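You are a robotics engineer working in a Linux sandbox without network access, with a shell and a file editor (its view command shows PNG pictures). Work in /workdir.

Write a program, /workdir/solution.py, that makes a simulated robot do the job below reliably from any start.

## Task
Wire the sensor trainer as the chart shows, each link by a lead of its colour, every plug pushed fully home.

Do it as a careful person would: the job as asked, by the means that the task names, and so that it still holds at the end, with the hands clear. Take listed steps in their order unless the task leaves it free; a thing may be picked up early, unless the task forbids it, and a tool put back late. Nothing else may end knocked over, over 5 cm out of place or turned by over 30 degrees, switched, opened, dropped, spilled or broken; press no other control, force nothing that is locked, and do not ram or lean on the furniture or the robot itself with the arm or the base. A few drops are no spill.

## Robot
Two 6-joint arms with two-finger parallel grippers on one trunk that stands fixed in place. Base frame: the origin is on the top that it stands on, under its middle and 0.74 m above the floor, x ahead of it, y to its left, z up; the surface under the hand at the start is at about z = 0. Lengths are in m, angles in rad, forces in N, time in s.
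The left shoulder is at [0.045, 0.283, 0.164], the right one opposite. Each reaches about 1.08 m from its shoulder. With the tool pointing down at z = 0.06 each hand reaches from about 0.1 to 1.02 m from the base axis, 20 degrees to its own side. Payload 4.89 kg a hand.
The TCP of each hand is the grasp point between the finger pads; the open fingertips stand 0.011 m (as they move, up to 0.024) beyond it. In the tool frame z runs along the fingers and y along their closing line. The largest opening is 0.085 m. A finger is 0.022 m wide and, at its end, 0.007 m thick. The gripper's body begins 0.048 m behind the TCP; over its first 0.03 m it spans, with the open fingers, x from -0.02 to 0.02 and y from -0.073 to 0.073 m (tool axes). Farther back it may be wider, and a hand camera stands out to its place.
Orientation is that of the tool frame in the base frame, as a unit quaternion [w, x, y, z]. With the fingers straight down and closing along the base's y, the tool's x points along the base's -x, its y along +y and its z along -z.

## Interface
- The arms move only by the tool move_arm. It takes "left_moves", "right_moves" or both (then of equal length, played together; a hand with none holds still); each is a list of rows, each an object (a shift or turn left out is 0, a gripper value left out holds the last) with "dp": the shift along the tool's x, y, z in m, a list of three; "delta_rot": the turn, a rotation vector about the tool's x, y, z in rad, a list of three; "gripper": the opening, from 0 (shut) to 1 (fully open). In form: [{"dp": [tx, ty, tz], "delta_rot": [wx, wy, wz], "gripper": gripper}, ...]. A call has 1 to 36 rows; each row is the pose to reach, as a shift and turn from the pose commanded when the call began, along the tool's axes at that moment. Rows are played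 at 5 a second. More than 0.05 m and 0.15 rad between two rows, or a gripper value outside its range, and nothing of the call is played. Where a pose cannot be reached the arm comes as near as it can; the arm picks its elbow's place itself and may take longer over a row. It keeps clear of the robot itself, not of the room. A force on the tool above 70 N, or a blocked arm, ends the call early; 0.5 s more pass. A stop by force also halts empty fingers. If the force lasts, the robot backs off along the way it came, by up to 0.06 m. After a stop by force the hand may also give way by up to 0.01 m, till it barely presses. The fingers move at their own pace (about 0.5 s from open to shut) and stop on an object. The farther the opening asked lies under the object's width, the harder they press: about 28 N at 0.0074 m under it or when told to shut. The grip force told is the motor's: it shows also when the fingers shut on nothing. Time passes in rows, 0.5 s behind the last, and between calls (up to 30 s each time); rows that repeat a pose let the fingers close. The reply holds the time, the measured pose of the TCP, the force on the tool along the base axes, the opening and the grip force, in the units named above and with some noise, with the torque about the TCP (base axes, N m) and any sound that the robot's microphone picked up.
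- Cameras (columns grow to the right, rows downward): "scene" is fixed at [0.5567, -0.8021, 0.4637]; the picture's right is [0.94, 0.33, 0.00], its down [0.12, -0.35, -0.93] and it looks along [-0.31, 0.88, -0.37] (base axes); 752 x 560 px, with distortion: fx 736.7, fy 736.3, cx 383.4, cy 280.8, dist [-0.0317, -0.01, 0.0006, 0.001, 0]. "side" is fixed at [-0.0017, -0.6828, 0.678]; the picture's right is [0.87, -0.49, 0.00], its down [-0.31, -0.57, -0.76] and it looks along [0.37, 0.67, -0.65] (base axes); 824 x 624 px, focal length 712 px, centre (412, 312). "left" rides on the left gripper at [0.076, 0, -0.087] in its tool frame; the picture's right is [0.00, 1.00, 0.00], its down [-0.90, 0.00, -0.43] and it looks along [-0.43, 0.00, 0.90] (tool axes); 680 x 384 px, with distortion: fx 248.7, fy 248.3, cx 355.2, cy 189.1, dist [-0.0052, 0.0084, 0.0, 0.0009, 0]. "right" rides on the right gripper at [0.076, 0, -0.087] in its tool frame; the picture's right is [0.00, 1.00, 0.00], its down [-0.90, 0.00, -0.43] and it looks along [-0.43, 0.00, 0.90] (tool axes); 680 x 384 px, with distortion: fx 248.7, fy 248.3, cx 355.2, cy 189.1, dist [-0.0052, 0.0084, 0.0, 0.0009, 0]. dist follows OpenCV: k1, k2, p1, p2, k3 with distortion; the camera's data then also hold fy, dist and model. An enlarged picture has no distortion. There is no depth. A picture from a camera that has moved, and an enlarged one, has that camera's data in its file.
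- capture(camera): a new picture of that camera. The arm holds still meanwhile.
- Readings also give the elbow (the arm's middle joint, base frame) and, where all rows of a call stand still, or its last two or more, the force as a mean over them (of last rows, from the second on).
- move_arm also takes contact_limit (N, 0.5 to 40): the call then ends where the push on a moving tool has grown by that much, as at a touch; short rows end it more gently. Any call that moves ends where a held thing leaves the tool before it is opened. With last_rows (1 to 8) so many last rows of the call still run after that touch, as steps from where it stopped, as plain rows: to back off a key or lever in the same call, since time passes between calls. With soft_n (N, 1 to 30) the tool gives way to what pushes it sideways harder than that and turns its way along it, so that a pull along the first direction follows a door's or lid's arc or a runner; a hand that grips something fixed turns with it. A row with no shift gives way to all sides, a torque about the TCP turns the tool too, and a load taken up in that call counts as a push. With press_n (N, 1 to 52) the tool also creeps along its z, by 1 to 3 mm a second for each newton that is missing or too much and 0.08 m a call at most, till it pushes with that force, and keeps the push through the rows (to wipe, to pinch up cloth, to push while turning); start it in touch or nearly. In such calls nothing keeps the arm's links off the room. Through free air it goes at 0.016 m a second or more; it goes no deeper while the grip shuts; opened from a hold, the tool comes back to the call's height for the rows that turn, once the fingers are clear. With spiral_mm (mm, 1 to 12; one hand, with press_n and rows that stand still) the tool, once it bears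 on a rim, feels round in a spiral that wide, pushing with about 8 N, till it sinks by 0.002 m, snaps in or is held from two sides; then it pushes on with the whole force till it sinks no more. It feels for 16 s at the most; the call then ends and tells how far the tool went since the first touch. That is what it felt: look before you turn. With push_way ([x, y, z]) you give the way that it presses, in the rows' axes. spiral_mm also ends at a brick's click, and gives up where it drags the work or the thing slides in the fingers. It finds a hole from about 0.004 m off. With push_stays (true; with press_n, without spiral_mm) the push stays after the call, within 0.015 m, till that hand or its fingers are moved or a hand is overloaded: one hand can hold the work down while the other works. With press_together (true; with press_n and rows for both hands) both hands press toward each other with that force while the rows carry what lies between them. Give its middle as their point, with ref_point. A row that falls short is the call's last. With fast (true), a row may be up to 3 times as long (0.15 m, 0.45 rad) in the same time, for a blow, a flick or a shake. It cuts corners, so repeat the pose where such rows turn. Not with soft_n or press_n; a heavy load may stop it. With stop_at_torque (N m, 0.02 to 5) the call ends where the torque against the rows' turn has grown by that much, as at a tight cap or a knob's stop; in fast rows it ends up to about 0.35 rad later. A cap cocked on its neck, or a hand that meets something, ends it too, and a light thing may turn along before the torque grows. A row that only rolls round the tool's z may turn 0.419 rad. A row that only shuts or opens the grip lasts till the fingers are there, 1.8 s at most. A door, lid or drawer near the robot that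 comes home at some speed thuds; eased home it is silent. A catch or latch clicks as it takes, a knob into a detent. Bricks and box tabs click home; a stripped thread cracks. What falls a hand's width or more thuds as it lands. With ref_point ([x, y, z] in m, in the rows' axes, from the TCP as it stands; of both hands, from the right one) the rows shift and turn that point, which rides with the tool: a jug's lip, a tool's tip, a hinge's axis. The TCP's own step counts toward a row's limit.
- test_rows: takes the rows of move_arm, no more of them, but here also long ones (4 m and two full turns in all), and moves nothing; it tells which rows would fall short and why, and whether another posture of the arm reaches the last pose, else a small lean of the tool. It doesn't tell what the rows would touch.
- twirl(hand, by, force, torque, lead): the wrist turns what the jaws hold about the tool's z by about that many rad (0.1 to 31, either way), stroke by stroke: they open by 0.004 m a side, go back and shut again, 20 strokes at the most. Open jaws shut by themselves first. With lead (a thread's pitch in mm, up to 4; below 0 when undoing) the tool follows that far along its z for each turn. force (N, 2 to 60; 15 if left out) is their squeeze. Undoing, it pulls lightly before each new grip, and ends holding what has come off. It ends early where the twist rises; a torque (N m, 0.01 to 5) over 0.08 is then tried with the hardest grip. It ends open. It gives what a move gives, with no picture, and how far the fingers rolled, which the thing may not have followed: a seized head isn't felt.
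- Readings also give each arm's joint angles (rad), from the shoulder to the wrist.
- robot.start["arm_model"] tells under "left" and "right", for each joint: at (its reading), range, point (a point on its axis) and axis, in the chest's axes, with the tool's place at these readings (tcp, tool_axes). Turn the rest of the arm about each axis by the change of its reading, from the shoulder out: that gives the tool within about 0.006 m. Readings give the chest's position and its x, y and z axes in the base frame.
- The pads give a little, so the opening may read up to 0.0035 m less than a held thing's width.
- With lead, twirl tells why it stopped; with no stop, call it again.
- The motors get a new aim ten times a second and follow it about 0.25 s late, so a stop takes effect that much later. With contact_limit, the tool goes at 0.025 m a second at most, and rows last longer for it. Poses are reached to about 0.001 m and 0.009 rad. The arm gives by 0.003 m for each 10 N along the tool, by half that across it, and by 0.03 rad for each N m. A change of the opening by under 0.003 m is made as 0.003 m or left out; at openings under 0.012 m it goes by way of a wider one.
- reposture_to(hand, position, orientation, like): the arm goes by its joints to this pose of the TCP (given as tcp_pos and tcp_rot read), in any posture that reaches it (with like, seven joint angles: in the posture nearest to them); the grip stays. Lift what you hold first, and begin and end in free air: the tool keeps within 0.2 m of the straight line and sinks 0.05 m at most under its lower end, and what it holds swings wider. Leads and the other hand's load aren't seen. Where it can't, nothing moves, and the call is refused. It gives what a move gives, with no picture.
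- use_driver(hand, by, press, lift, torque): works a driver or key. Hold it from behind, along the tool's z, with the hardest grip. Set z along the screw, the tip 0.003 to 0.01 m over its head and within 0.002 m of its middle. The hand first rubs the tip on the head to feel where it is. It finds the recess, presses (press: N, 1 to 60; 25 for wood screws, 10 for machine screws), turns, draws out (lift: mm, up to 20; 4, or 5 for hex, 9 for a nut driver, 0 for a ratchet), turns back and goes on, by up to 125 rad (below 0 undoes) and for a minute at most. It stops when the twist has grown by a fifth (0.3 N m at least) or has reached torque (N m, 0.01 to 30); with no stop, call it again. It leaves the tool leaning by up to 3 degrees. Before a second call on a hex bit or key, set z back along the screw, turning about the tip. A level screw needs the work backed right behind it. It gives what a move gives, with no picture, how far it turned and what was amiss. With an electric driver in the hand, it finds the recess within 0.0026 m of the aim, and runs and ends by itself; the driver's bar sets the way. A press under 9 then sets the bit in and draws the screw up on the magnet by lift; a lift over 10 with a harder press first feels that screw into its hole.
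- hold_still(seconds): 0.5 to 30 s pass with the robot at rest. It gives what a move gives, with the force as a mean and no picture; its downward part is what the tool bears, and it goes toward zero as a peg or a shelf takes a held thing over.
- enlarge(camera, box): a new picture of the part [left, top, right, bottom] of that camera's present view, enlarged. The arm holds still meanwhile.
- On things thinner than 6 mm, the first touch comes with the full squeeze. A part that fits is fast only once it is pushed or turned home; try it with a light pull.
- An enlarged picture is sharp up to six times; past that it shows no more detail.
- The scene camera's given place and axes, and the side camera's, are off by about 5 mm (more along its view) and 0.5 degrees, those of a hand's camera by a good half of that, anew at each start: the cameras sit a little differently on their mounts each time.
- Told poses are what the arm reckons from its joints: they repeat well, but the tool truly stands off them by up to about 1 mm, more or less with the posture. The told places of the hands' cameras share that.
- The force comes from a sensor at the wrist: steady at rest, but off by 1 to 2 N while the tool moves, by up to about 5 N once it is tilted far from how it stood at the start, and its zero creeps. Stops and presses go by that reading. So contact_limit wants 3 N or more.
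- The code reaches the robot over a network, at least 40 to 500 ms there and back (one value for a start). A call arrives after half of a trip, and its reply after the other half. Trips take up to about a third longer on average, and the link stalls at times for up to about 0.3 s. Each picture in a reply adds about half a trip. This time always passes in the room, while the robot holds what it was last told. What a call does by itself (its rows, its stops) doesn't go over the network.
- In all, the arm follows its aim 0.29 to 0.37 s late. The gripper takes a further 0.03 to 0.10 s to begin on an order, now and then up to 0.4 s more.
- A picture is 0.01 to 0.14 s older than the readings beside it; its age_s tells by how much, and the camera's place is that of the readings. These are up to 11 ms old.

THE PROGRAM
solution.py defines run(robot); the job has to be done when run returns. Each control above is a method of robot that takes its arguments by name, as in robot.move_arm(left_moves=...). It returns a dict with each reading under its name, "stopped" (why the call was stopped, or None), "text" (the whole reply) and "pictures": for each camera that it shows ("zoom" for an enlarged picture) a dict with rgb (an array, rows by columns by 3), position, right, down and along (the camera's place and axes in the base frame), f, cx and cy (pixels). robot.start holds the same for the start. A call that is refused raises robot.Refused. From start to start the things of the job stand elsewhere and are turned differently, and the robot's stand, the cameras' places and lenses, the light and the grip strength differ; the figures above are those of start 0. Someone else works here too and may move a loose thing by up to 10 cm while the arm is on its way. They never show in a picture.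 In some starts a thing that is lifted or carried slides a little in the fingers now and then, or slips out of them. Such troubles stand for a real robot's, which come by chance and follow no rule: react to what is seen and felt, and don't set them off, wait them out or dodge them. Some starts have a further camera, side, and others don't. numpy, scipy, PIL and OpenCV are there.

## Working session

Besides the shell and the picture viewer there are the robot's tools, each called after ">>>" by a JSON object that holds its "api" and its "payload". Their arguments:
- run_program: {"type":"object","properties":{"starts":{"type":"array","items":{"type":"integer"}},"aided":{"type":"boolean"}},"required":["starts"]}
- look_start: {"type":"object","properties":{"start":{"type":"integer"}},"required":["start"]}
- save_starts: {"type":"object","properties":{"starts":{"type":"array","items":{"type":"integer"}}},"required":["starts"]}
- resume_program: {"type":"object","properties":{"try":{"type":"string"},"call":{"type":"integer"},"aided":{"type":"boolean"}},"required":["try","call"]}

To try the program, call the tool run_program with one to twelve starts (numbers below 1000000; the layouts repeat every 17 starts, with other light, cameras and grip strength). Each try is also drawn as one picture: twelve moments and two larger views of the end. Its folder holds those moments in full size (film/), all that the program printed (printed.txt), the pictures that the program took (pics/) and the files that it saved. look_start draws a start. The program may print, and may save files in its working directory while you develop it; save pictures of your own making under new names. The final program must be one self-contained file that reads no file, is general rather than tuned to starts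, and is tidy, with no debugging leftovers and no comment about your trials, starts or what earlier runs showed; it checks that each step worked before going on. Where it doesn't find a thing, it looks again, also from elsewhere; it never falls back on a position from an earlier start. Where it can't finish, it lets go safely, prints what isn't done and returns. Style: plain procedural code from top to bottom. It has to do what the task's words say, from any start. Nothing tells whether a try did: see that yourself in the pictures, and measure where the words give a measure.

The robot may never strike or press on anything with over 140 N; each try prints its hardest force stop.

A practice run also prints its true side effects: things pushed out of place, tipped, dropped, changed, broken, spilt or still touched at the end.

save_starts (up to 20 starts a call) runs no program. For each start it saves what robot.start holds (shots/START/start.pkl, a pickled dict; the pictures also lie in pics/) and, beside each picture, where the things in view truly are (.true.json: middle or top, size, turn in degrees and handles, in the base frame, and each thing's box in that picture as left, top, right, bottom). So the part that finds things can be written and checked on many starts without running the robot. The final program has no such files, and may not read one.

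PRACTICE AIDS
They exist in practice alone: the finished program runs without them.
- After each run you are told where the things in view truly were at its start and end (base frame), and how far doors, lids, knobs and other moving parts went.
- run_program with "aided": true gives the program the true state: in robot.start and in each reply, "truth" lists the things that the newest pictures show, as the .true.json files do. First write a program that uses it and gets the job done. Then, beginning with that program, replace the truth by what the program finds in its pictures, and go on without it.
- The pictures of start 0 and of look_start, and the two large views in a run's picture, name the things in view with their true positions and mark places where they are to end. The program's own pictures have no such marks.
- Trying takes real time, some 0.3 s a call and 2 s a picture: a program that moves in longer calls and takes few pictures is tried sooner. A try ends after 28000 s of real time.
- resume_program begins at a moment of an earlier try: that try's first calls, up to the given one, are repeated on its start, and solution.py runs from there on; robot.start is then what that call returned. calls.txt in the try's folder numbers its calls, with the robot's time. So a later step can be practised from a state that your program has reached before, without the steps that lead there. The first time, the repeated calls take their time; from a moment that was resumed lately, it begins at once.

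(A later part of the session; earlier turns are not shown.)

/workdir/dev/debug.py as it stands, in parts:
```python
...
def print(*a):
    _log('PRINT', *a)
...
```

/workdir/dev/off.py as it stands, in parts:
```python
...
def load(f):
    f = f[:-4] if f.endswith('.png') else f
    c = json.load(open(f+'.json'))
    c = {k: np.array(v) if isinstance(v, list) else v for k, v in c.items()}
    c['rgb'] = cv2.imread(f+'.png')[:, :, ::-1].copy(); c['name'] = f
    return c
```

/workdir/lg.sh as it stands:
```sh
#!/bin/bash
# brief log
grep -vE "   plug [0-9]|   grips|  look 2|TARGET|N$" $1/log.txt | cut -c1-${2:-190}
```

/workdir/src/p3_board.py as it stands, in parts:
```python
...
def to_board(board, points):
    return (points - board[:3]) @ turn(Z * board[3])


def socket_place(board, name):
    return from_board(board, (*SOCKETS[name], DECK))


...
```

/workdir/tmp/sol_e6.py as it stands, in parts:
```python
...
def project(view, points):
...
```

```bash
cd /workdir && for s in 1 2 3 5 6 7 8 9 10; do echo "== $s"; python3 - <<E
L=open('runs/012_start$s/log.txt').read().split('\n')
st=None;out=[]
for i,l in enumerate(L):
    if 'STYLE' in l: st=l.split()[-1]; home=False
    if '  HOME' in l and st: home=True
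    if 'inspect' in l and st and home:
        g=L[i+1].split('[(')[1].split(')]')[0]
        print(st, l.split('inspect')[1].split(' lk')[0], g); st=None
E
done
```

```text
== 1
0.08  red  [334, -175, 21] hd 39 tilt 30 [0.8, 0.6, 0.027, 0.0], 0.4
0.22  blue  [221, -68, 11] hd -12 tilt 76 [0.8, 0.0, 0.027, 0.0], 0.0
0.08  blue  [277, 10, 8] hd -29 tilt 91 [1.9, 0.0, 0.027, 0.0], 9.2
== 2
0.22  red  [366, -205, 9] hd 3 tilt 82 [1.57, 0.0, 0.027, 0.0], 11.9
0.08  blue  [380, -97, 16] hd 31 tilt 56 [1.57, 0.35, 0.023, 0.002], 12.8
0.22  blue  [348, -45, 16] hd -9 tilt 56 [0.9, 0.35, 0.027, 0.0], 0.3
0.08  yellow  [372, 247, 12] hd -3 tilt 70 [0.9, 0.0, 0.027, 0.0], 3.7
0.22  yellow  [339, 92, 11] hd 27 tilt 72 [0.9, 0.0, 0.027, 0.0], 0.1
0.08  yellow  [352, 94, 14] hd -37 tilt 60 [0.8, 0.0, 0.027, 0.0], 0.0
== 3
0.22  red  [353, -229, 17] hd -10 tilt 58 [0.8, 0.0, 0.027, 0.0], 0.0
0.08  blue  [365, -154, 18] hd 5 tilt 50 [0.8, 0.0, 0.027, 0.0], 0.0
0.22  blue  [345, -74, 9] hd -2 tilt 83 [1.0, 0.0, 0.027, 0.0], 0.4
0.08  yellow  [284, 131, 8] hd 31 tilt 90 [1.0, 0.0, 0.027, 0.0], 2.2
0.22  yellow  [306, 97, 10] hd 20 tilt 78 [1.0, 0.35, 0.023, -0.002], 2.4
0.08  yellow  [322, 161, 11] hd -24 tilt 72 [1.0, -0.17, 0.027, 0.0], 0.5
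== 5
0.22  red  [213, -174, 7] hd -11 tilt 90 [0.9, 0.0, 0.023, -0.002], 3.6
0.08  blue  [246, -159, 10] hd -1 tilt 79 [0.8, 0.0, 0.027, 0.0], 0.0
0.22  blue  [376, -123, 17] hd 48 tilt 50 [0.6, 0.6, 0.027, 0.0], 0.8
0.08  yellow  [343, 154, 13] hd -16 tilt 66 [0.8, 0.0, 0.027, 0.0], 0.0
0.22  yellow  [298, 63, 10] hd 11 tilt 81 [0.8, -0.17, 0.027, 0.0], 0.5
0.08  yellow  [380, 168, 18] hd -35 tilt 46 [0.8, -0.17, 0.027, 0.0], 0.3
== 6
0.22  red  [327, -220, 13] hd 23 tilt 66 [0.8, 0.0, 0.027, 0.0], 0.0
0.08  blue  [346, -124, 16] hd 16 tilt 59 [0.8, -0.35, 0.027, 0.0], 3.4
0.22  blue  [342, -162, 10] hd 36 tilt 81 [0.9, 0.17, 0.027, 0.0], 0.4
0.08  yellow  [320, 195, 12] hd -26 tilt 72 [0.8, 0.0, 0.027, 0.0], 0.0
0.22  yellow  [291, 41, 8] hd 37 tilt 90 [1.0, 0.0, 0.027, 0.0], 0.6
0.08  yellow  [324, 88, 8] hd -14 tilt 90 [1.57, 0.0, 0.027, 0.0], 8.1
== 7
0.08  red  [379, -223, 19] hd 4 tilt 41 [0.8, 0.0, 0.027, 0.0], 0.0
0.22  blue  [215, -112, 8] hd -17 tilt 90 [0.8, 0.0, 0.027, 0.0], 0.2
0.08  blue  [357, -88, 9] hd -1 tilt 84 [1.0, 0.0, 0.027, 0.0], 2.5
0.08  yellow  [379, 194, 17] hd -5 tilt 53 [0.8, 0.0, 0.027, 0.0], 0.0
0.22  yellow  [348, 170, 15] hd -34 tilt 62 [0.8, -0.17, 0.027, 0.0], 0.1
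0.08  yellow  [368, 59, 17] hd 38 tilt 55 [0.8, 0.35, 0.027, 0.0], 0.2
== 8
0.22  red  [383, -104, 19] hd 7 tilt 44 [0.8, 0.0, 0.027, 0.0], 0.1
0.08  blue  [333, -29, 14] hd 13 tilt 63 [0.8, 0.0, 0.027, 0.0], 0.0
0.22  blue  [339, -4, 11] hd -33 tilt 72 [0.8, -0.35, 0.027, 0.0], 0.7
0.08  yellow  [354, 347, 10] hd -3 tilt 80 [0.8, 0.0, 0.027, 0.0], 0.0
0.22  yellow  [234, 179, 8] hd 23 tilt 90 [0.8, 0.0, 0.027, 0.0], 0.0
0.08  yellow  [357, 242, 17] hd 19 tilt 55 [0.8, 0.0, 0.027, 0.0], 0.0
== 9
0.08  red  [350, -210, 9] hd 6 tilt 83 [0.8, 0.0, 0.027, 0.0], 0.0
0.22  blue  [210, -72, 8] hd -13 tilt 90 [0.8, 0.0, 0.027, 0.0], 0.2
0.08  blue  [283, -47, 11] hd 5 tilt 71 [0.8, 0.0, 0.027, 0.0], 0.0
0.22  yellow  [366, 244, 10] hd 1 tilt 80 [1.0, 0.17, 0.027, 0.0], 6.2
0.08  yellow  [287, 109, 8] hd 18 tilt 90 [0.9, 0.0, 0.027, 0.0], 0.3
0.22  yellow  [366, 112, 19] hd -14 tilt 43 [0.8, 0.0, 0.027, 0.0], 0.0
== 10
0.08  red  [274, -209, 11] hd 18 tilt 75 [0.8, -0.35, 0.027, 0.0], 2.0
0.22  blue  [302, -107, 9] hd -19 tilt 86 [0.9, 0.0, 0.027, 0.0], 0.1
0.08  blue  [309, -112, 11] hd 33 tilt 77 [0.8, 0.0, 0.027, 0.0], 0.0
0.22  yellow  [380, 193, 16] hd 5 tilt 61 [1.0, 0.0, 0.027, 0.0], 3.1
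0.08  yellow  [332, 83, 12] hd 9 tilt 66 [0.8, 0.0, 0.027, 0.0], 0.0
0.22  yellow  [269, 203, 10] hd -18 tilt 81 [0.8, 0.0, 0.027, 0.0], 0.0
```

```bash
cd /workdir && cat > dev/heldm.py <<'E'
import sys,pickle,cv2,numpy as np
ims=[]
for a in sys.argv[1:]:
    r,c=a.split(':'); d=pickle.load(open(f'runs/{r}/held{int(c):04d}.pkl','rb')); im=d['view']['rgb'][...,::-1].copy()
    im=cv2.resize(im,None,fx=.66,fy=.66,interpolation=cv2.INTER_AREA); cv2.putText(im,a,(5,15),0,.5,(0,255,0)); ims.append(im)
while len(ims)%3: ims.append(ims[0]*0)
cv2.imwrite('tmp/d.png',np.vstack([np.hstack(ims[i:i+3]) for i in range(0,len(ims),3)]))
E
ls runs/012_start7/held* runs/012_start6/held* runs/012_start8/held* | tr '\n' ' ' | sed 's/runs\/012_start//g'; ./lg.sh runs/012_start7 200 | awk '{n=substr($1,2)+0} n>=225 && n<=256'; ./lg.sh runs/012_start6 200 | awk '{n=substr($1,2)+0} n>=400 && n<=520';  ./lg.sh runs/012_start8 200 | awk '{n=substr($1,2)+0} n>=425 && n<=530'
```

```text
6/held0063.pkl 6/held0094.pkl 6/held0127.pkl 6/held0158.pkl 6/held0191.pkl 6/held0234.pkl 6/held0271.pkl 6/held0302.pkl 6/held0335.pkl 6/held0366.pkl 6/held0399.pkl 6/held0484.pkl 6/held0490.pkl 7/held0112.pkl 7/held0143.pkl 7/held0176.pkl 7/held0207.pkl 7/held0242.pkl 7/held0248.pkl 7/held0285.pkl 7/held0316.pkl 7/held0352.pkl 7/held0383.pkl 7/held0416.pkl 7/held0447.pkl 7/held0480.pkl 7/held0511.pkl 8/held0059.pkl 8/held0090.pkl 8/held0123.pkl 8/held0154.pkl 8/held0187.pkl 8/held0218.pkl 8/held0259.pkl 8/held0290.pkl 8/held0326.pkl 8/held0357.pkl 8/held0414.pkl 8/held0445.pkl 8/held0460.pkl [225 505s] SURVEY 7 right
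[225 505s]   leads [(0, 1, 7.3, 315), (4, 5, 5.5, 315), (2, 3, 11.6, 305), (10, 12, 13.5, 305), (9, 11, 6.7, 315), (7, 8, 10.4, 320)]
[229 528s]   inspect blue  [329, -151, 11] hd 46 tilt 73 lk [0.7, 0.18, 0.81] TRUE err [-0.4, -0.9, -0.2] hd 37 tilt 71
[232 534s]   look 1 blue  [329, -151, 11] hd 46 tilt 73 lk [0.65, 0.17, 0.78] TRUE err [0.3, -0.7, 0.0] hd 37 tilt 71
[235 542s]   picked tip [16.7, -0.0, 38.1] w 0.0148 34.8
[235 542s]   STYLE 0.08
[238 546s]    unreachable right hand would fall short: row 2 (row 2: the arm would meet the robot's body; short by 0.022 m and 0.175 rad; another posture of the arm reaches the last pose)
[239 546s]    unreachable right hand would fall short: row 2, 3 (row 2: the arm would meet the robot's body; short by 0.033 m and 0.244 rad; another posture of the arm reaches the last pose)
[240 546s]   heading 0.3
[242 550s]   held contrast 1.76 end -0.07 mid -1.43 width 8.266 blue  [428, -120, 99] hd -134 tilt 0 lk [0.65, 0.17, 0.78] TRUE err [0.1, -1.0, 0.5] hd -6 tilt 2
[244 556s]    nudge -7.5 went [-0.7, -0.4, -5.8] dF [-3.0, -0.8, 4.0] T [-0.1, 0.07, -0.05]
[245 559s]    nudge -17.6 went [0.4, 0.2, -5.5] dF [-0.7, -0.1, 31.0] T [0.01, -0.22, -0.07]
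[246 561s]   NOT HOME depth 8.0 xy [0.3, -0.0] F [-0.9, 0.4, 10.2]
[248 563s]   held contrast 1.84 end -0.43 mid 0.39 width 8.254 blue  [429, -118, 96] hd 96 tilt 0 lk [0.65, 0.17, 0.78] TRUE err [0.3, -0.7, -0.6] hd -6 tilt 1
[250 569s]    nudge -7.5 went [-0.2, -0.1, -6.3] dF [0.0, -0.7, 3.7] T [-0.04, 0.04, -0.03]
[251 572s]    nudge -17.4 went [-0.3, -0.1, -5.8] dF [-1.9, -0.1, 29.0] T [-0.02, -0.22, -0.09]
[252 574s]   NOT HOME depth 8.8 xy [0.1, 0.3] F [0.1, 0.7, 10.3]
[256 585s] PRINT LAMP to OUT 1: the plug does not go home in LAMP.
[401 790s]    nudge -7.5 went [0.5, -0.7, -6.2] dF [0.6, -0.4, 2.7] T [-0.25, -0.2, -0.11]
[402 793s]    >> heard: snap [408.8, 104.5, 65.4]
[402 793s]    nudge -17.4 went [-0.8, 0.0, -9.5] dF [0.2, -2.4, 20.7] T [-0.22, -0.52, -0.2]
[403 794s]   HOME depth 12.2 xy [0.5, -1.2] F [-0.4, -2.9, 8.3]
[417 812s] SURVEY 13 left
[417 812s]   leads [(0, 1, 10.5, 320), (4, 5, 24.7, 320), (2, 3, 7.5, 315), (13, 14, 20.8, 285), (11, 12, 10.5, 325), (9, 10, 15.4, 320), (7, 8, 5.1, 315)]
[421 836s]   inspect yellow  [324, 88, 8] hd -14 tilt 90 lk [0.76, 0.12, 0.9] TRUE err [-0.1, 0.9, 0.3] hd -14 tilt 90
[424 840s]   look 1 yellow  [324, 88, 8] hd -14 tilt 90 lk [0.74, 0.05, 0.81] TRUE err [-0.2, 1.0, 0.3] hd -14 tilt 90
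[427 846s]   picked tip [24.5, 0.0, 16.2] w 0.0147 39.0
[430 851s] PRINT LIMIT to IN 2: the plug lay too awkwardly for a grip that can plug it in.
[444 869s] SURVEY 14 left
[444 869s]   leads [(0, 1, 9.9, 320), (4, 5, 28.5, 320), (2, 3, 7.4, 315), (10, 11, 11.1, 315), (8, 9, 9.0, 315), (6, 7, 5.8, 315)]
[448 894s]   inspect yellow  [329, 105, 8] hd -21 tilt 89 lk [0.74, 0.12, 0.88] TRUE err [-0.8, 0.2, 0.4] hd -21 tilt 88
[451 898s]   look 1 yellow  [329, 105, 8] hd -21 tilt 89 lk [0.67, 0.11, 0.85] TRUE err [-0.5, 0.4, 0.4] hd -21 tilt 88
[454 904s]   picked tip [24.8, 0.0, 25.6] w 0.0147 39.0
[457 910s] PRINT LIMIT to IN 2: the plug lay too awkwardly for a grip that can plug it in.
[471 928s] SURVEY 15 left
[471 928s]   leads [(0, 1, 8.9, 315), (4, 5, 31.6, 250), (2, 3, 6.8, 315), (10, 11, 20.5, 320), (8, 9, 12.2, 325), (6, 7, 5.4, 315)]
[475 952s]   inspect yellow  [324, 108, 8] hd -21 tilt 90 lk [0.74, 0.12, 0.88] TRUE err [-0.5, 1.0, 0.3] hd -21 tilt 89
[478 956s]   look 1 yellow  [324, 108, 8] hd -21 tilt 90 lk [0.62, 0.15, 0.85] TRUE err [-0.3, 0.9, 0.3] hd -21 tilt 89
[481 962s]   picked tip [19.7, -0.0, 34.5] w 0.0147 38.9
[482 962s]   heading -0.15
[484 967s]   held contrast 1.48 end 0.06 mid 0.33 width 8.253 yellow  [427, -4, 100] hd -80 tilt 0 lk [0.62, 0.15, 0.85] TRUE err [-1.0, 0.3, 0.5] hd -17 tilt 0
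[486 971s]    nudge -7.5 went [-0.5, -0.4, -5.8] dF [-1.7, 0.7, 3.6] T [-0.34, -0.11, -0.08]
[487 974s]    nudge -18.0 went [-1.0, 0.4, -6.6] dF [-0.6, 0.2, 29.3] T [-0.29, -0.8, 0.02]
[488 976s]   NOT HOME depth 8.2 xy [-0.5, -0.6] F [-3.3, 0.5, 7.6]
[490 978s]   held contrast 1.56 end 0.25 mid 0.56 width 8.112 yellow  [427, -4, 96] hd 89 tilt 0 lk [0.62, 0.15, 0.85] TRUE err [-0.7, 1.0, 0.4] hd -17 tilt 1
[492 982s]    nudge -7.5 went [-0.5, -0.6, -6.2] dF [-2.2, -0.6, 3.9] T [-0.33, -0.13, -0.06]
[493 986s]    nudge -18.0 went [-0.9, 0.2, -6.6] dF [-1.1, 1.4, 31.0] T [-0.25, -0.87, -0.05]
[494 987s]   NOT HOME depth 8.2 xy [-0.5, -0.0] F [-3.7, -1.7, 6.9]
[498 998s] PRINT LIMIT to IN 2: the plug does not go home in IN 2.
[512 1016s] SURVEY 16 left
[512 1016s]   leads [(0, 1, 9.1, 315), (4, 5, 28.3, 320), (2, 3, 6.8, 315), (12, 13, 14.7, 330), (11, 14, 12.6, 305), (9, 10, 10.8, 305), (7, 8, 5.4, 315)]
[516 1044s] PRINT LIMIT to IN 2: the yellow plug is no longer where it was seen.
[432 932s] SURVEY 13 left
[432 932s]   leads [(0, 1, 10.0, 315), (4, 5, 25.1, 315), (2, 3, 7.8, 320), (12, 13, 5.7, 315), (10, 11, 15.8, 285), (8, 9, 17.9, 275)]
[436 967s]   inspect yellow  [357, 242, 17] hd 19 tilt 55 lk [0.78, 0.15, 0.86] TRUE err [-0.4, -1.0, 1.6] hd -11 tilt 55
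[439 972s]   look 1 yellow  [356, 242, 16] hd 20 tilt 55 lk [0.76, 0.13, 0.84] TRUE err [-0.8, -1.4, 1.2] hd -11 tilt 55
[442 979s]   picked tip [15.8, 0.0, 37.6] w 0.0147 28.3
[443 979s]   heading 0.15
[445 983s]   held contrast 1.16 end -1.66 mid -1.33 width 8.601 yellow  [428, 93, 97] hd -52 tilt 0 lk [0.76, 0.13, 0.84] TRUE err [-2.3, -0.9, 0.1] hd -16 tilt 23
[447 988s]    nudge -7.5 went [-0.1, -0.1, -3.9] dF [0.0, 0.7, 9.4] T [0.05, -0.11, 0.06]
[450 992s]    nudge -7.5 went [0.0, 0.2, -4.6] dF [0.2, 0.8, 8.3] T [0.03, -0.02, 0.05]
[453 997s]    nudge -7.5 went [-0.1, -0.1, -3.9] dF [0.1, 0.2, 7.8] T [0.06, 0.01, 0.08]
[456 1002s]    nudge -7.5 went [-0.1, -0.1, -5.5] dF [1.3, 0.5, 5.6] T [0.01, -0.04, 0.07]
[457 1005s]    nudge -18.5 went [3.7, 0.4, -11.9] dF [11.7, 3.0, 16.9] T [0.09, -0.48, 0.07]
[458 1006s]   NOT HOME depth 14.2 xy [8.9, 0.9] F [2.0, 0.7, 10.3]
[460 1009s]   held contrast 1.74 end 9.25 mid 0.41 width 9.041 yellow  [435, 96, 105] hd 33 tilt 0 lk [0.76, 0.13, 0.84] TRUE err [-5.0, -1.2, 3.2] hd -11 tilt 47
[462 1014s]    nudge -7.5 went [-0.1, -0.1, -5.6] dF [-0.3, 0.2, 6.2] T [0.03, 0.0, 0.08]
[465 1018s]    nudge -7.5 went [0.0, -0.1, -5.5] dF [-0.3, -0.1, 6.2] T [0.03, -0.07, 0.05]
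[466 1022s]    nudge -18.5 went [1.6, 0.2, -3.7] dF [5.9, 4.3, 37.5] T [0.35, -0.56, 0.08]
[467 1023s]   NOT HOME depth 5.2 xy [4.8, 0.5] F [0.8, 0.8, 11.3]
[471 1034s]    >> stopped in row 16 (left hand): the force on the tool changed by as much as was asked [331.1, 206.0, 44.5]
[471 1034s] PRINT LIMIT to IN 2: the plug does not go home in IN 2.
[485 1054s] SURVEY 14 left
[485 1054s]   leads [(0, 1, 9.7, 320), (4, 5, 27.9, 205), (2, 3, 6.4, 315), (10, 11, 6.2, 310), (8, 9, 17.0, 285), (7, 12, 33.7, 300), (6, 13, 13.4, 305)]
[489 1087s]   inspect yellow  [347, 207, 8] hd 21 tilt 88 lk [0.69, 0.12, 0.85] TRUE err [-0.5, -1.2, -0.0] hd 19 tilt 90
[492 1092s]   look 1 yellow  [347, 207, 8] hd 20 tilt 88 lk [0.58, 0.08, 0.81] TRUE err [-1.0, -0.8, -0.0] hd 19 tilt 90
[495 1099s]   picked tip [24.3, 0.0, 25.1] w 0.0147 28.2
[498 1105s] PRINT LIMIT to IN 2: the plug lay too awkwardly for a grip that can plug it in.
[512 1125s] SURVEY 15 left
[512 1125s]   leads [(0, 1, 9.8, 320), (4, 5, 26.9, 200), (2, 3, 6.9, 315), (10, 11, 6.2, 310), (8, 9, 16.6, 285), (6, 7, 11.1, 320)]
[516 1158s]   inspect yellow  [333, 210, 8] hd 4 tilt 89 lk [0.67, 0.12, 0.89] TRUE err [0.1, -1.5, 0.9] hd 4 tilt 90
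[519 1162s]   look 1 yellow  [333, 211, 8] hd 4 tilt 89 lk [0.57, 0.11, 0.82] TRUE err [-0.4, -1.3, 0.9] hd 4 tilt 90
[522 1169s]   picked tip [24.6, 0.0, 25.6] w 0.0147 27.6
[525 1175s] PRINT LIMIT to IN 2: the plug lay too awkwardly for a grip that can plug it in.
```

```bash
cd /workdir && python3 dev/heldm.py 012_start7:242 012_start7:248 012_start6:484 012_start9:187 012_start9:230 012_start9:273 012_start8:445 012_start8:460 012_start0:76 012_start0:93 012_start7:480 012_start7:511
```

```text
(no output)
```

View /workdir/tmp/d.png

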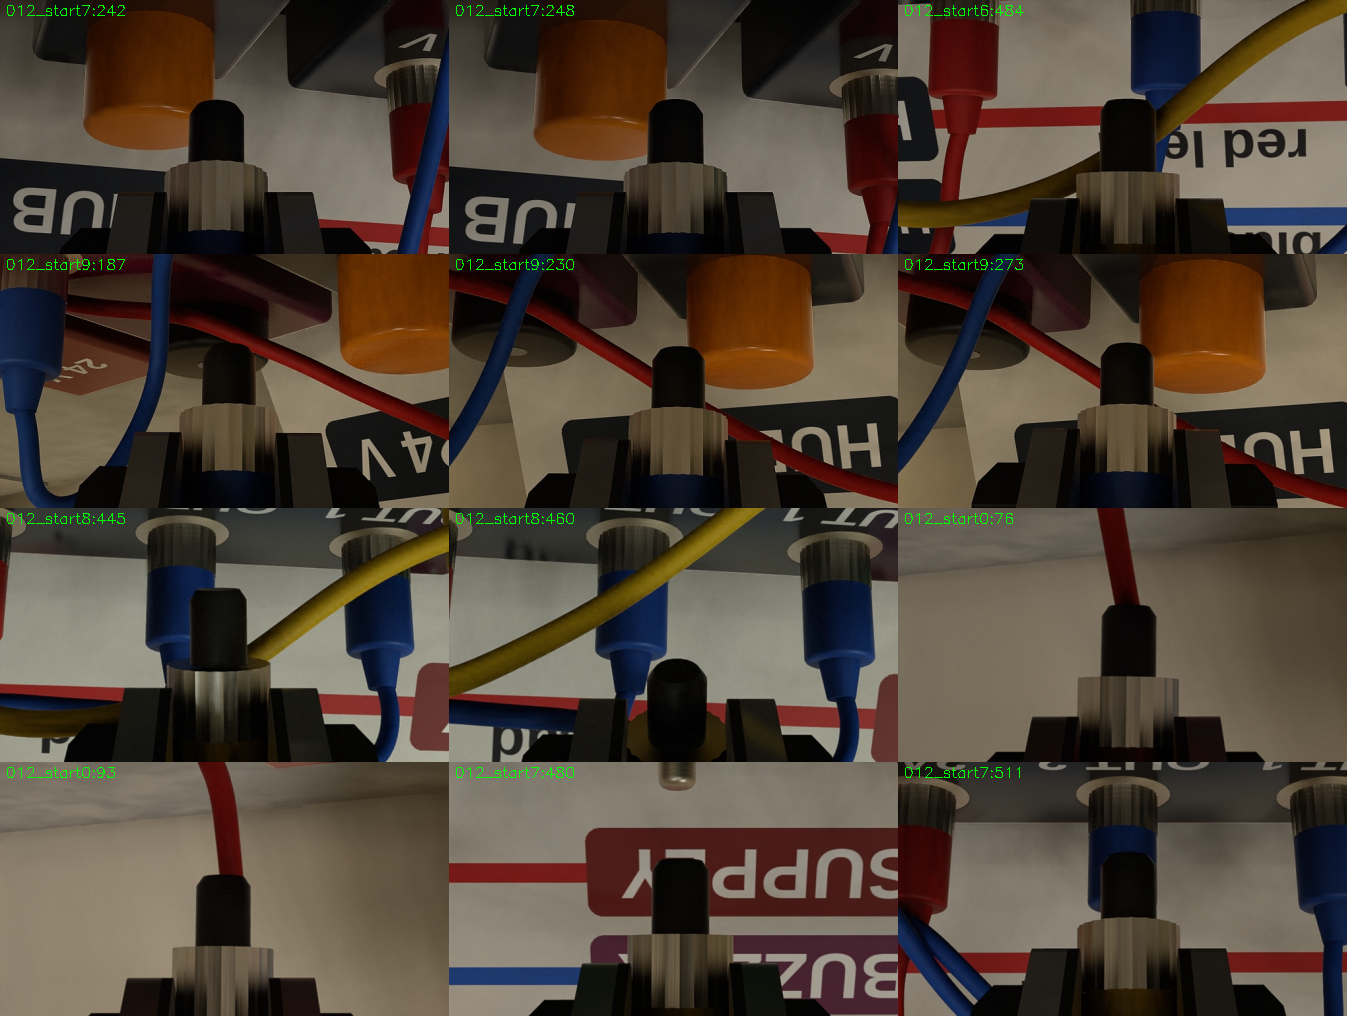

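```bash
cd /workdir && cat dev/lib.py dev/crop.py mont.py; cat > dev/sock.py <<'E'
# python3 dev/sock.py run:survey:socket[:views] ...
import sys; sys.path.insert(0,'dev')
from lib import *
ims=[]
for a in sys.argv[1:]:
    r,n,s,*v=a.split(':'); d=pickle.load(open(f'runs/{r}/sv{int(n):02d}.pkl','rb'))
    b=d['job']['board'][d['hand']]; p=socket_place(b,s.replace('_',' ')) if s[0].isalpha() or s=='24_V' else np.array(eval(s))/1000
    for k in (v[0] if v else '345'):
        w=d['views'][int(k)]; q=project(w,p)
        im=cv2.warpAffine(w['rgb'][...,::-1],np.array([[2.2,0,220-2.2*q[0]],[0,2.2,160-2.2*q[1]]]),(440,320),flags=cv2.INTER_CUBIC)
        im=(255*(im/255.)**0.7).astype(np.uint8)[::-1,::-1].copy()
        cv2.putText(im,a+' v'+k,(5,15),0,.5,(0,255,0)); ims.append(im)
while len(ims)%3: ims.append(ims[0]*0)
cv2.imwrite('tmp/d.png',np.vstack([np.hstack(ims[i:i+3]) for i in range(0,len(ims),3)]))
E
python3 dev/sock.py 012_start7:8:LAMP 012_start6:15:IN_2 012_start9:6:LAMP
```

```text
import glob, pickle, sys, time, os
sys.path.insert(0,'/workdir')
from mont import montage
for _f in sorted(glob.glob('/workdir/src/p*.py')):
    exec(compile(open(_f).read(), _f, 'exec'))
def surveys():
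    for f in sorted(glob.glob('/workdir/runs/00[89]_start*/survey.pkl'), key=lambda f:int(f.split('start')[1].split('/')[0])):
        yield int(f.split('start')[1].split('/')[0]), pickle.load(open(f,'rb'))
import sys,glob,cv2
sys.path.insert(0,'/workdir')
from mont import montage
# crop.py run view cols scale n1 n2 ...
run,view,cols,scale=sys.argv[1],int(sys.argv[2]),int(sys.argv[3]),float(sys.argv[4])
fs=[f'/workdir/runs/{run}/sv{int(n):02d}.jpg' for n in sys.argv[5:]] or sorted(glob.glob(f'/workdir/runs/{run}/sv*.jpg'))
ims=[]
for f in fs:
    im=cv2.imread(f); im=im[view//2*385:view//2*385+385,view%2*680:view%2*680+680].copy()
    cv2.putText(im,f[-8:-4],(5,25),0,0.9,(0,255,255),2); ims.append(im)
montage(ims,'/workdir/tmp/d.png',cols,scale)
import sys, cv2, numpy as np, os
def montage(files, out, cols=2, scale=1.0):
    ims=[cv2.imread(f) if isinstance(f,str) else f for f in files]
    ims=[cv2.resize(i,None,fx=scale,fy=scale,interpolation=cv2.INTER_AREA if scale<1 else cv2.INTER_CUBIC) for i in ims]
    h=max(i.shape[0] for i in ims); w=max(i.shape[1] for i in ims)
    rows=(len(ims)+cols-1)//cols
    M=np.zeros((rows*h,cols*w,3),np.uint8)
    for k,i in enumerate(ims):
        if isinstance(files[k],str): cv2.putText(i,os.path.basename(files[k])[:-4],(3,12),0,0.45,(0,255,255),1)
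        M[k//cols*h:k//cols*h+i.shape[0],k%cols*w:k%cols*w+i.shape[1]]=i
    cv2.imwrite(out,M)
if __name__=='__main__':
    montage(sys.argv[4:],sys.argv[1],int(sys.argv[2]),float(sys.argv[3]))
```

View /workdir/tmp/d.png

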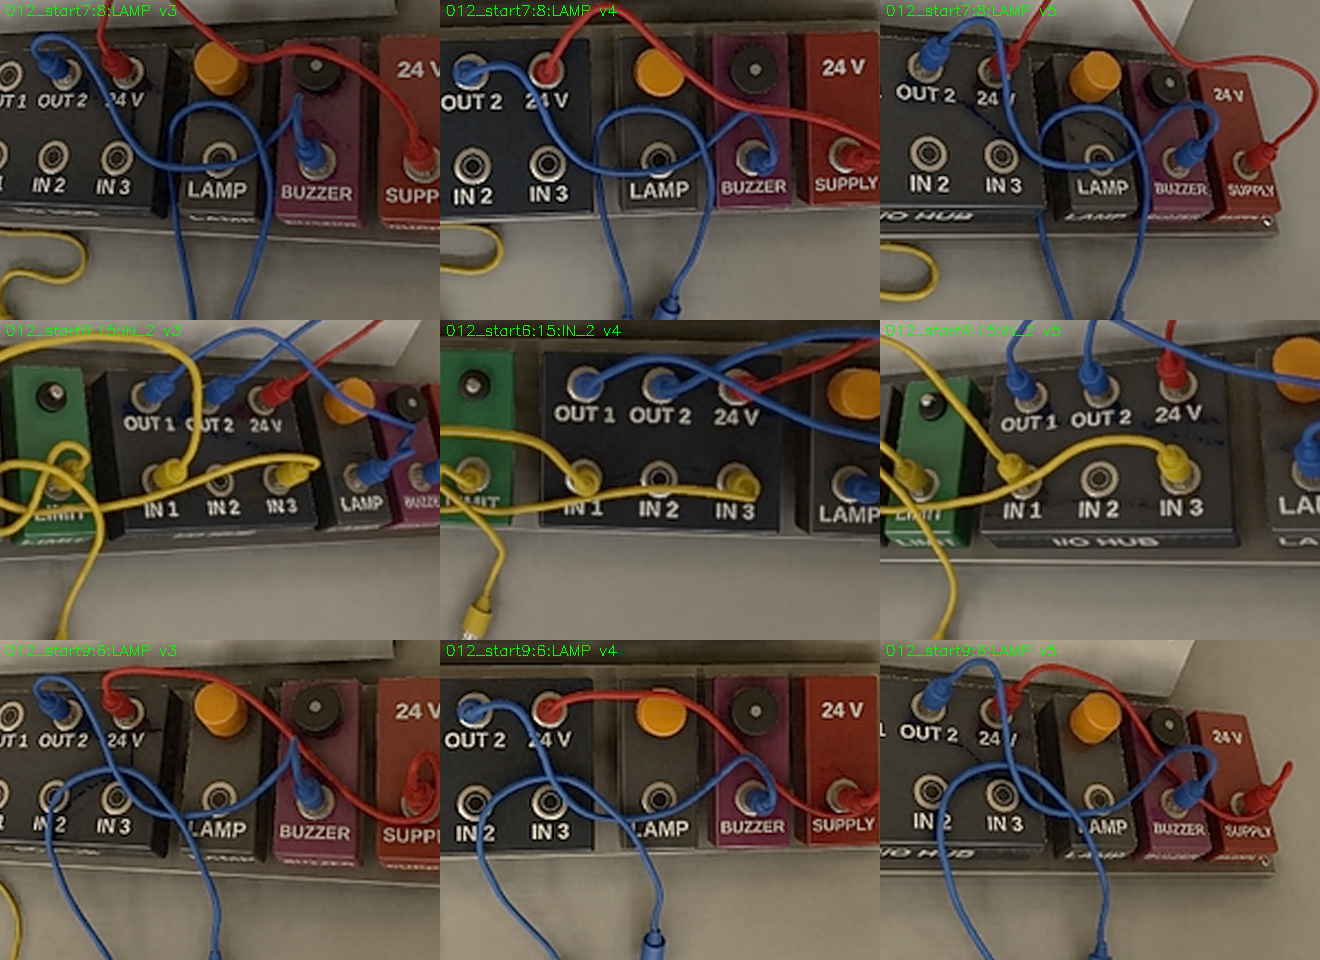

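```bash
cd /workdir && cat > dev/twist.py <<'E'
import sys,re; sys.path.insert(0,'dev')
from lib import *
for d in sys.argv[1:]:
    L=open(d+'/log.txt').read().split('\n'); rec=[]; sv=0; done=set()
    for i,l in enumerate(L):
        if 'inspect' in l:
            m=re.search(r'\] hd (\S+) tilt (\S+)',l); t=re.search(r'TRUE.* hd (\S+)',l)
            g=eval(L[i+1].split('[(')[1].split(')]')[0]) if '[(' in L[i+1] else [[0,0]]
            cur=f"hd{m[1]:>4} t{m[2]} true{t[1] if t else '':>4} roll{np.degrees(g[0][1]):4.0f}"; y=eval(l[l.index('[',3):l.index(']',15)+1])[1]
        if 'heading' in l: h=np.degrees(float(l.split()[-1]))
        if 'held c' in l: t=re.search(r'TRUE.* hd (\S+)',l); tw=t[1] if t else ''
        if '  HOME' in l: rec.append(cur+f" head{h:4.0f} ->{tw:>4}")
        if 'SURVEY' in l:
            sv=int(l.split()[3])
            if len(rec)==2:
                s=pickle.load(open(f'{d}/sv{sv:02d}.pkl','rb')); b=s['job']['board'][s['hand']]
                for ld in s['leads']:
                    k=tuple(e['socket'] for e in ld['ends'])
                    if all(k) and k not in done:
                        done.add(k); c=to_board(b,ld['cable'])[12:-12]; low=c[c[:,2].argmin()]
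                        print(d[-2:],f'{k[0]:6}',rec[0],'|',rec[1],'| low',np.round(low*1000).astype(int),'front',int(c[:,0].min()*1000))
                rec=[]
E
python3 dev/twist.py runs/012_* | sort -k2,2
```

```text
10 BUZZER hd  14 t90 true  14 roll   0 head   0 ->  -3 | hd -19 t86 true 185 roll   0 head   0 -> 254 | low [  34 -111   45] front 29
t1 BUZZER hd   3 t90 true   3 roll   0 head  -0 ->   1 | hd -12 t76 true 214 roll   0 head  -0 -> 257 | low [  39 -123   45] front 35
t2 BUZZER hd  91 t88 true  86 roll   0 head  -0 -> -42 | hd   6 t71 true -16 roll -20 head  -0 -> -72 | low [ -10 -150  129] front -30
t3 BUZZER hd  -1 t90 true  -2 roll   0 head   0 ->   8 | hd   5 t50 true   0 roll   0 head   0 ->  -7 | low [  16 -173  133] front 15
t5 BUZZER hd  41 t90 true  38 roll   0 head  -0 -> -28 | hd  -1 t79 true -10 roll   0 head  -0 -> -38 | low [  64 -142   65] front 39
t6 BUZZER hd  -3 t90 true  -3 roll   0 head  -0 ->  -3 | hd  16 t59 true -17 roll -20 head  -0 -> -72 | low [ 67 -22 130] front 21
t7 BUZZER hd  16 t90 true  15 roll   0 head   0 ->  -2 | hd -17 t90 true 163 roll   0 head   0 -> 250 | low [  1 -89  39] front 0
t8 BUZZER hd  13 t90 true  13 roll   0 head  -0 ->   2 | hd  13 t63 true -15 roll   0 head  -0 -> -47 | low [  20 -159  131] front 20
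t9 BUZZER hd  19 t90 true  19 roll   0 head  -0 ->   2 | hd -13 t90 true 167 roll   0 head  -0 -> 251 | low [   9 -119   41] front -3
10 LAMP   hd -47 t92 true -46 roll   0 head   0 ->  -5 | hd  33 t77 true  21 roll   0 head   0 -> -40 | low [ 22 -96 128] front 21
t2 LAMP   hd -13 t90 true -13 roll   0 head   9 ->   5 | hd  -9 t56 true -13 roll  20 head  -0 ->  11 | low [ 10 -91 131] front 9
t3 LAMP   hd  -1 t90 true  -1 roll   0 head   0 ->  -4 | hd  -2 t83 true -48 roll   0 head   0 -> -82 | low [ 66 -78  58] front 41
t5 LAMP   hd   0 t90 true   0 roll   0 head  -0 ->   5 | hd  48 t50 true  16 roll  34 head  -0 ->  -7 | low [ 60  32 127] front 21
t6 LAMP   hd  30 t90 true  30 roll   0 head  -0 ->  -2 | hd  36 t81 true  32 roll  10 head  -0 -> -12 | low [ 71  12 120] front 35
t7 LAMP   hd -19 t69 true -20 roll -20 head -34 -> -60 | hd  -1 t84 true -17 roll   0 head   0 -> -68 | low [ 58 -71  62] front 33
t8 LAMP   hd   1 t90 true   1 roll   0 head  -0 ->   2 | hd -33 t72 true 150 roll -20 head  -0 -> 169 | low [ 24 -33  91] front 1
t9 LAMP   hd  -5 t65 true  -3 roll   0 head  -0 ->   4 | hd   5 t71 true 221 roll   0 head  -0 -> 246 | low [ 70 -47   0] front 38
10 LIGHT  hd  22 t90 true  22 roll   0 head   0 ->  -5 | hd   9 t66 true  15 roll   0 head   0 ->  16 | low [ 15 -18 127] front 15
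t2 LIGHT  hd  25 t90 true  25 roll   0 head   9 ->  12 | hd  27 t72 true  20 roll   0 head  -0 -> -19 | low [  6 148 130] front 5
t3 LIGHT  hd  -1 t90 true  -1 roll   0 head   0 ->   2 | hd  20 t78 true 168 roll  20 head   0 -> 131 | low [46 92 73] front -3
t5 LIGHT  hd   3 t90 true   3 roll   0 head  -0 ->  -2 | hd  11 t81 true  28 roll -10 head  -0 ->  46 | low [11 77 61] front -2
t6 LIGHT  hd  19 t90 true  19 roll   0 head  17 ->  21 | hd  37 t90 true 217 roll   0 head   0 -> 147 | low [-26 121  58] front -26
t7 LIGHT  hd  34 t88 true  35 roll   0 head  -0 ->   4 | hd -34 t62 true  12 roll -10 head  -9 ->  46 | low [ 20 -18 122] front 15
t8 LIGHT  hd -17 t91 true -17 roll   0 head  17 ->  14 | hd  23 t90 true 204 roll   0 head  -0 -> 149 | low [-24  79  53] front -34
t9 LIGHT  hd  12 t90 true  11 roll   0 head   9 ->   5 | hd  18 t90 true  17 roll   0 head  -9 ->  34 | low [ 2 54 57] front 0
10 LIMIT  hd   4 t90 true   4 roll   0 head   0 ->   3 | hd -18 t81 true 167 roll   0 head   0 -> 198 | low [  0 135  45] front -17
t2 LIMIT  hd  13 t89 true  13 roll   0 head  -0 ->   0 | hd -37 t60 true  11 roll   0 head  -0 ->  64 | low [ 10   5 135] front 3
t3 LIMIT  hd  -7 t90 true  -6 roll   0 head   0 ->   3 | hd -24 t72 true 128 roll -10 head   0 -> 110 | low [  5 118  71] front -10
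t5 LIMIT  hd -80 t90 true -80 roll   0 head  -0 ->   2 | hd -35 t46 true -20 roll -10 head  -0 ->   6 | low [-8 47 56] front -17
t7 LIMIT  hd  22 t90 true  23 roll   0 head  -0 ->  -7 | hd  38 t55 true   7 roll  20 head  -0 -> -26 | low [-26 -39  85] front -35
t9 LIMIT  hd -64 t87 true -78 roll -10 head  -0 -> -89 | hd -14 t43 true -43 roll   0 head  -0 -> -40 | low [ 39 108 111] front 11
10 METAL  hd   6 t90 true   5 roll   0 head   9 ->  18 | hd   5 t61 true  71 roll   0 head   0 ->  82 | low [ 31 143  87] front 11
t2 METAL  hd -26 t90 true -26 roll   0 head   9 ->   7 | hd  -3 t70 true  23 roll   0 head  -0 ->  53 | low [ -9 146  91] front -27
t3 METAL  hd  28 t90 true  28 roll   0 head   9 ->   0 | hd  31 t90 true  31 roll   0 head   0 ->  14 | low [  3 209 132] front -27
t5 METAL  hd -24 t90 true -24 roll   0 head   9 ->   9 | hd -16 t66 true   9 roll   0 head  -0 ->  48 | low [ 24  62 126] front 23
t6 METAL  hd  17 t90 true  17 roll   0 head   9 ->  12 | hd -26 t72 true -14 roll   0 head   0 ->  33 | low [ 19  60 130] front 15
t7 METAL  hd -23 t90 true -23 roll   0 head   9 ->  13 | hd  -5 t53 true  34 roll   0 head  -0 ->  57 | low [ 14  70 129] front 0
t8 METAL  hd  41 t91 true  40 roll   0 head  34 ->  34 | hd  -3 t80 true 103 roll   0 head  -0 ->  15 | low [ -7 199  38] front -10
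t9 METAL  hd -24 t90 true -24 roll   0 head  26 ->  28 | hd   1 t80 true  20 roll  10 head  -0 ->  72 | low [ 34  75 112] front 34
10 SUPPLY hd  32 t90 true     roll   0 head -17 ->     | hd  18 t75 true     roll -20 head   0 ->     | low [  21 -212  128] front 21
t1 SUPPLY hd   2 t90 true     roll   0 head  -9 ->     | hd  39 t30 true     roll  34 head  -0 ->     | low [  42 -128  115] front 18
t2 SUPPLY hd  32 t90 true     roll   0 head -17 ->     | hd  -2 t74 true     roll -10 head  -0 ->     | low [  45 -227  111] front 44
t3 SUPPLY hd   9 t90 true     roll   0 head -17 ->     | hd -10 t58 true     roll   0 head   0 ->     | low [ 72 -49  48] front 37
t5 SUPPLY hd  12 t90 true     roll   0 head -17 ->     | hd -11 t90 true     roll   0 head  -0 ->     | low [  -5 -212   -1] front -22
t6 SUPPLY hd  -2 t90 true     roll   0 head -17 ->     | hd  23 t66 true     roll   0 head  -0 ->     | low [  36 -221  122] front 35
t7 SUPPLY hd  57 t90 true     roll   0 head -17 ->     | hd   4 t41 true     roll   0 head   0 ->     | low [  40 -141  108] front 11
t8 SUPPLY hd  24 t90 true     roll   0 head  -0 ->     | hd   7 t44 true     roll   0 head  -0 ->     | low [  36 -144  106] front 23
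t9 SUPPLY hd -30 t90 true     roll   0 head  -0 ->     | hd   6 t83 true     roll   0 head  -0 ->     | low [   5 -188   43] front -5
```

```bash
cd /workdir && grep unreachable runs/012_start0/log.txt | awk '{n=substr($1,2)+0} n<=168' | sed -E 's/.*would fall short: ([^(]*)\(row [0-9]+: ([^;]*);.*/\1 \2/' | sort | uniq -c; grep -A3 "SURVEY 1[3-6]" runs/012_start7/log.txt | cut -c1-110 | grep -v blue; ./lg.sh runs/012_start10 220 | awk '{n=substr($1,2)+0} n>=250 && n<=292'; python3 - <<E
import pickle,numpy as np
s=pickle.load(open('shots/0/start.pkl','rb'))
for h in ('left','right'):
    a=s['arm_model'][h]; print(h, np.round(a['range'],2).tolist()); print(a['at'], np.round(a['point'],3).tolist(), np.round(a['axis'],2).tolist(), a['tcp'])
E
```

```text
      2 row 1, 2, 3, 4  the arm would meet the robot's body
     12 row 1, 2, 3, 4, 5  the arm would meet the robot's body
     15 row 2, 3, 4  the arm would meet the robot's body
      1 row 5, 6, 7, 8, 9  joint 6 at its end (1 is at the shoulder)
      3 row 5, 7, 8, 9  joint 6 at its end (1 is at the shoulder)
      5 row 6, 7, 8, 9, 10  joint 6 at its end (1 is at the shoulder)
      7 row 6, 7, 8, 9, 10  the arm would meet the robot's body
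      4 row 6, 8, 9, 10  joint 6 at its end (1 is at the shoulder)
      4 row 7, 8, 9  the arm would meet the robot's body
      3 row 7, 8, 9, 10  joint 6 at its end (1 is at the shoulder)
      3 row 8, 9, 10  joint 6 at its end (1 is at the shoulder)
     10 row 8, 9, 10  the arm would meet the robot's body
[434 994s] SURVEY 13 left
[434 994s]    plug 0 red SUPPLY [426, -232, 55] hd 0 tilt 0 lk [-0.93, -0.13, 0.76]
--
[465 1075s] SURVEY 14 left
[465 1075s]    plug 0 red SUPPLY [426, -232, 55] hd 0 tilt 0 lk [-0.9, -0.13, 0.86]
--
[498 1153s] SURVEY 15 left
[498 1153s]    plug 0 red SUPPLY [426, -232, 55] hd 0 tilt 0 lk [-0.87, -0.1, 0.75]
--
[529 1231s] SURVEY 16 left
[529 1231s]    plug 0 red SUPPLY [426, -232, 55] hd 0 tilt 0 lk [-0.9, -0.06, 0.87]
[258 575s] SURVEY 7 left
[258 575s]   leads [(0, 1, 8.3, 315), (4, 5, 7.0, 315), (2, 3, 11.0, 310), (8, 11, 6.7, 315), (7, 9, 8.4, 310), (6, 10, 6.7, 320)]
[262 598s]   inspect yellow  [153, 269, 8] hd 7 tilt 90 lk [0.57, 0.08, 0.8] TRUE err [-0.7, 0.6, 0.1] hd 7 tilt 90
[264 602s]    >> stopped in row 9 (left hand): the arm was blocked (arm near the robot's body) [169.0, 270.9, 235.8]
[264 602s] PRINT METAL to IN 1: the way to the plug is blocked.
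[278 624s] SURVEY 8 left
[278 624s]   leads [(0, 1, 9.3, 315), (4, 5, 7.3, 315), (2, 3, 12.4, 310), (9, 10, 6.5, 320), (8, 11, 6.7, 320), (6, 7, 8.3, 320)]
[282 648s]   inspect yellow  [254, 191, 8] hd 6 tilt 90 lk [0.67, 0.07, 0.81] TRUE err [-0.2, 0.5, 1.0] hd 5 tilt 90
[285 653s]   look 1 yellow  [254, 190, 8] hd 5 tilt 90 lk [0.62, 0.11, 0.81] TRUE err [0.2, 0.5, 1.0] hd 5 tilt 90
[288 661s]   picked tip [13.8, -0.0, 40.1] w 0.0147 40.8
[288 661s]   STYLE 0.22
[291 666s]    unreachable left hand would fall short: row 2, 3, 4 (row 2: the arm would meet the robot's body; short by 0.032 m and 0.175 rad; another posture of the arm reaches the last pose)
[292 666s]    unreachable left hand would fall short: row 2, 3, 4 (row 2: the arm would meet the robot's body; short by 0.046 m and 0.262 rad; no clear posture reaches the last pose from here; it does with the tool turne
left [[-2.97, 2.97], [-1.66, 1.95], [0.0, 0.0], [0.03, 2.86], [-1.15, 4.76], [-2.97, 2.97], [-3.05, 3.05]]
[0.111, -0.05707, 0.0, 1.59506, 1.53816, 1.57132, 0.11222] [[0.06, 0.42, 0.0], [0.045, 0.283, 0.0], [0.045, 0.283, 0.0], [0.035, 0.416, 0.424], [0.424, 0.372, 0.437], [0.41, 0.246, 0.437], [0.51, 0.235, 0.337]] [[0.0, 0.0, -1.0], [0.11, 0.99, 0.0], [0.0, 0.0, 0.0], [0.11, 0.99, 0.0], [-0.11, -0.99, 0.0], [0.99, -0.11, 0.0], [-0.0, -0.0, 1.0]] [0.5099, 0.2351, 0.1952]
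right [[-2.97, 2.97], [-1.66, 1.95], [0.0, 0.0], [0.03, 2.86], [-1.15, 4.76], [-2.97, 2.97], [-3.05, 3.05]]
[-0.00716, 0.05306, 0.0, 1.51285, 1.56573, 1.57097, -0.00785] [[0.06, -0.42, 0.0], [0.061, -0.282, 0.0], [0.061, -0.282, 0.0], [0.083, -0.413, 0.424], [0.475, -0.416, 0.426], [0.476, -0.289, 0.426], [0.576, -0.29, 0.326]] [[0.0, 0.0, 1.0], [0.01, 1.0, 0.0], [0.0, 0.0, 0.0], [0.01, 1.0, 0.0], [-0.01, -1.0, 0.0], [-1.0, 0.01, 0.0], [-0.0, -0.0, -1.0]] [0.5754, -0.2897, 0.1843]
```

```bash
cd /workdir && grep -E "plug . red 24 V" runs/012_start7/log.txt | cut -c1-110; grep -hE "plug .* (red|blue|yellow) [A-Z2]" runs/012_*/log.txt | sed -E 's/.* (red|blue|yellow) ([^[]*)\[.*lk \[[^,]*,[^,]*, ([^]]*)\].*/\3 \2/' | sort -n | head -12 | tr '\n' ';'; ls runs/012_start10/film; sed -n 261,266p runs/012_start10/calls.txt | cut -c1-300; grep -A1 "262 598s.*inspect" runs/012_start10/log.txt | tail -1; python3 dev/sock.py 012_start7:11:24_V 012_start7:12:24_V 012_start7:16:24_V
```

```text
[161 353s]    plug 1 red 24 V [484, -51, 55] hd 0 tilt 0 lk [-0.44, -0.04, 0.9]
[194 431s]    plug 1 red 24 V [484, -51, 55] hd 0 tilt 0 lk [-0.55, -0.03, 0.9]
[225 505s]    plug 1 red 24 V [484, -51, 55] hd 0 tilt 0 lk [-0.38, 0.0, 0.65]
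[270 608s]    plug 1 red 24 V [484, -51, 55] hd 0 tilt 0 lk [-0.25, 0.01, 0.53]
[303 687s]    plug 1 red 24 V [484, -51, 55] hd 0 tilt 0 lk [-0.12, 0.01, 0.5]
-0.11 24 V ;0.02 24 V ;0.03 24 V ;0.03 24 V ;0.03 OUT 1 ;0.05 24 V ;0.06 24 V ;0.06 24 V ;0.09 OUT 1 ;0.1 24 V ;0.11 24 V ;0.15 24 V ;00_0s.png
01_42s.png
02_71s.png
03_127s.png
04_195s.png
05_247s.png
06_363s.png
07_453s.png
08_645s.png
09_888s.png
10_987s.png
11_1107s.png
261 598.0 s move_arm
262 598.4 s enlarge
263 599.1 s test_rows
264 601.7 s move_arm
265 603.5 s move_arm
266 606.9 s move_arm
[262 598s]    grips [159.2, 269.3, 8.1] [([0.8, 0.0, 0.027, 0.0], 0.2)] 0.1s
```

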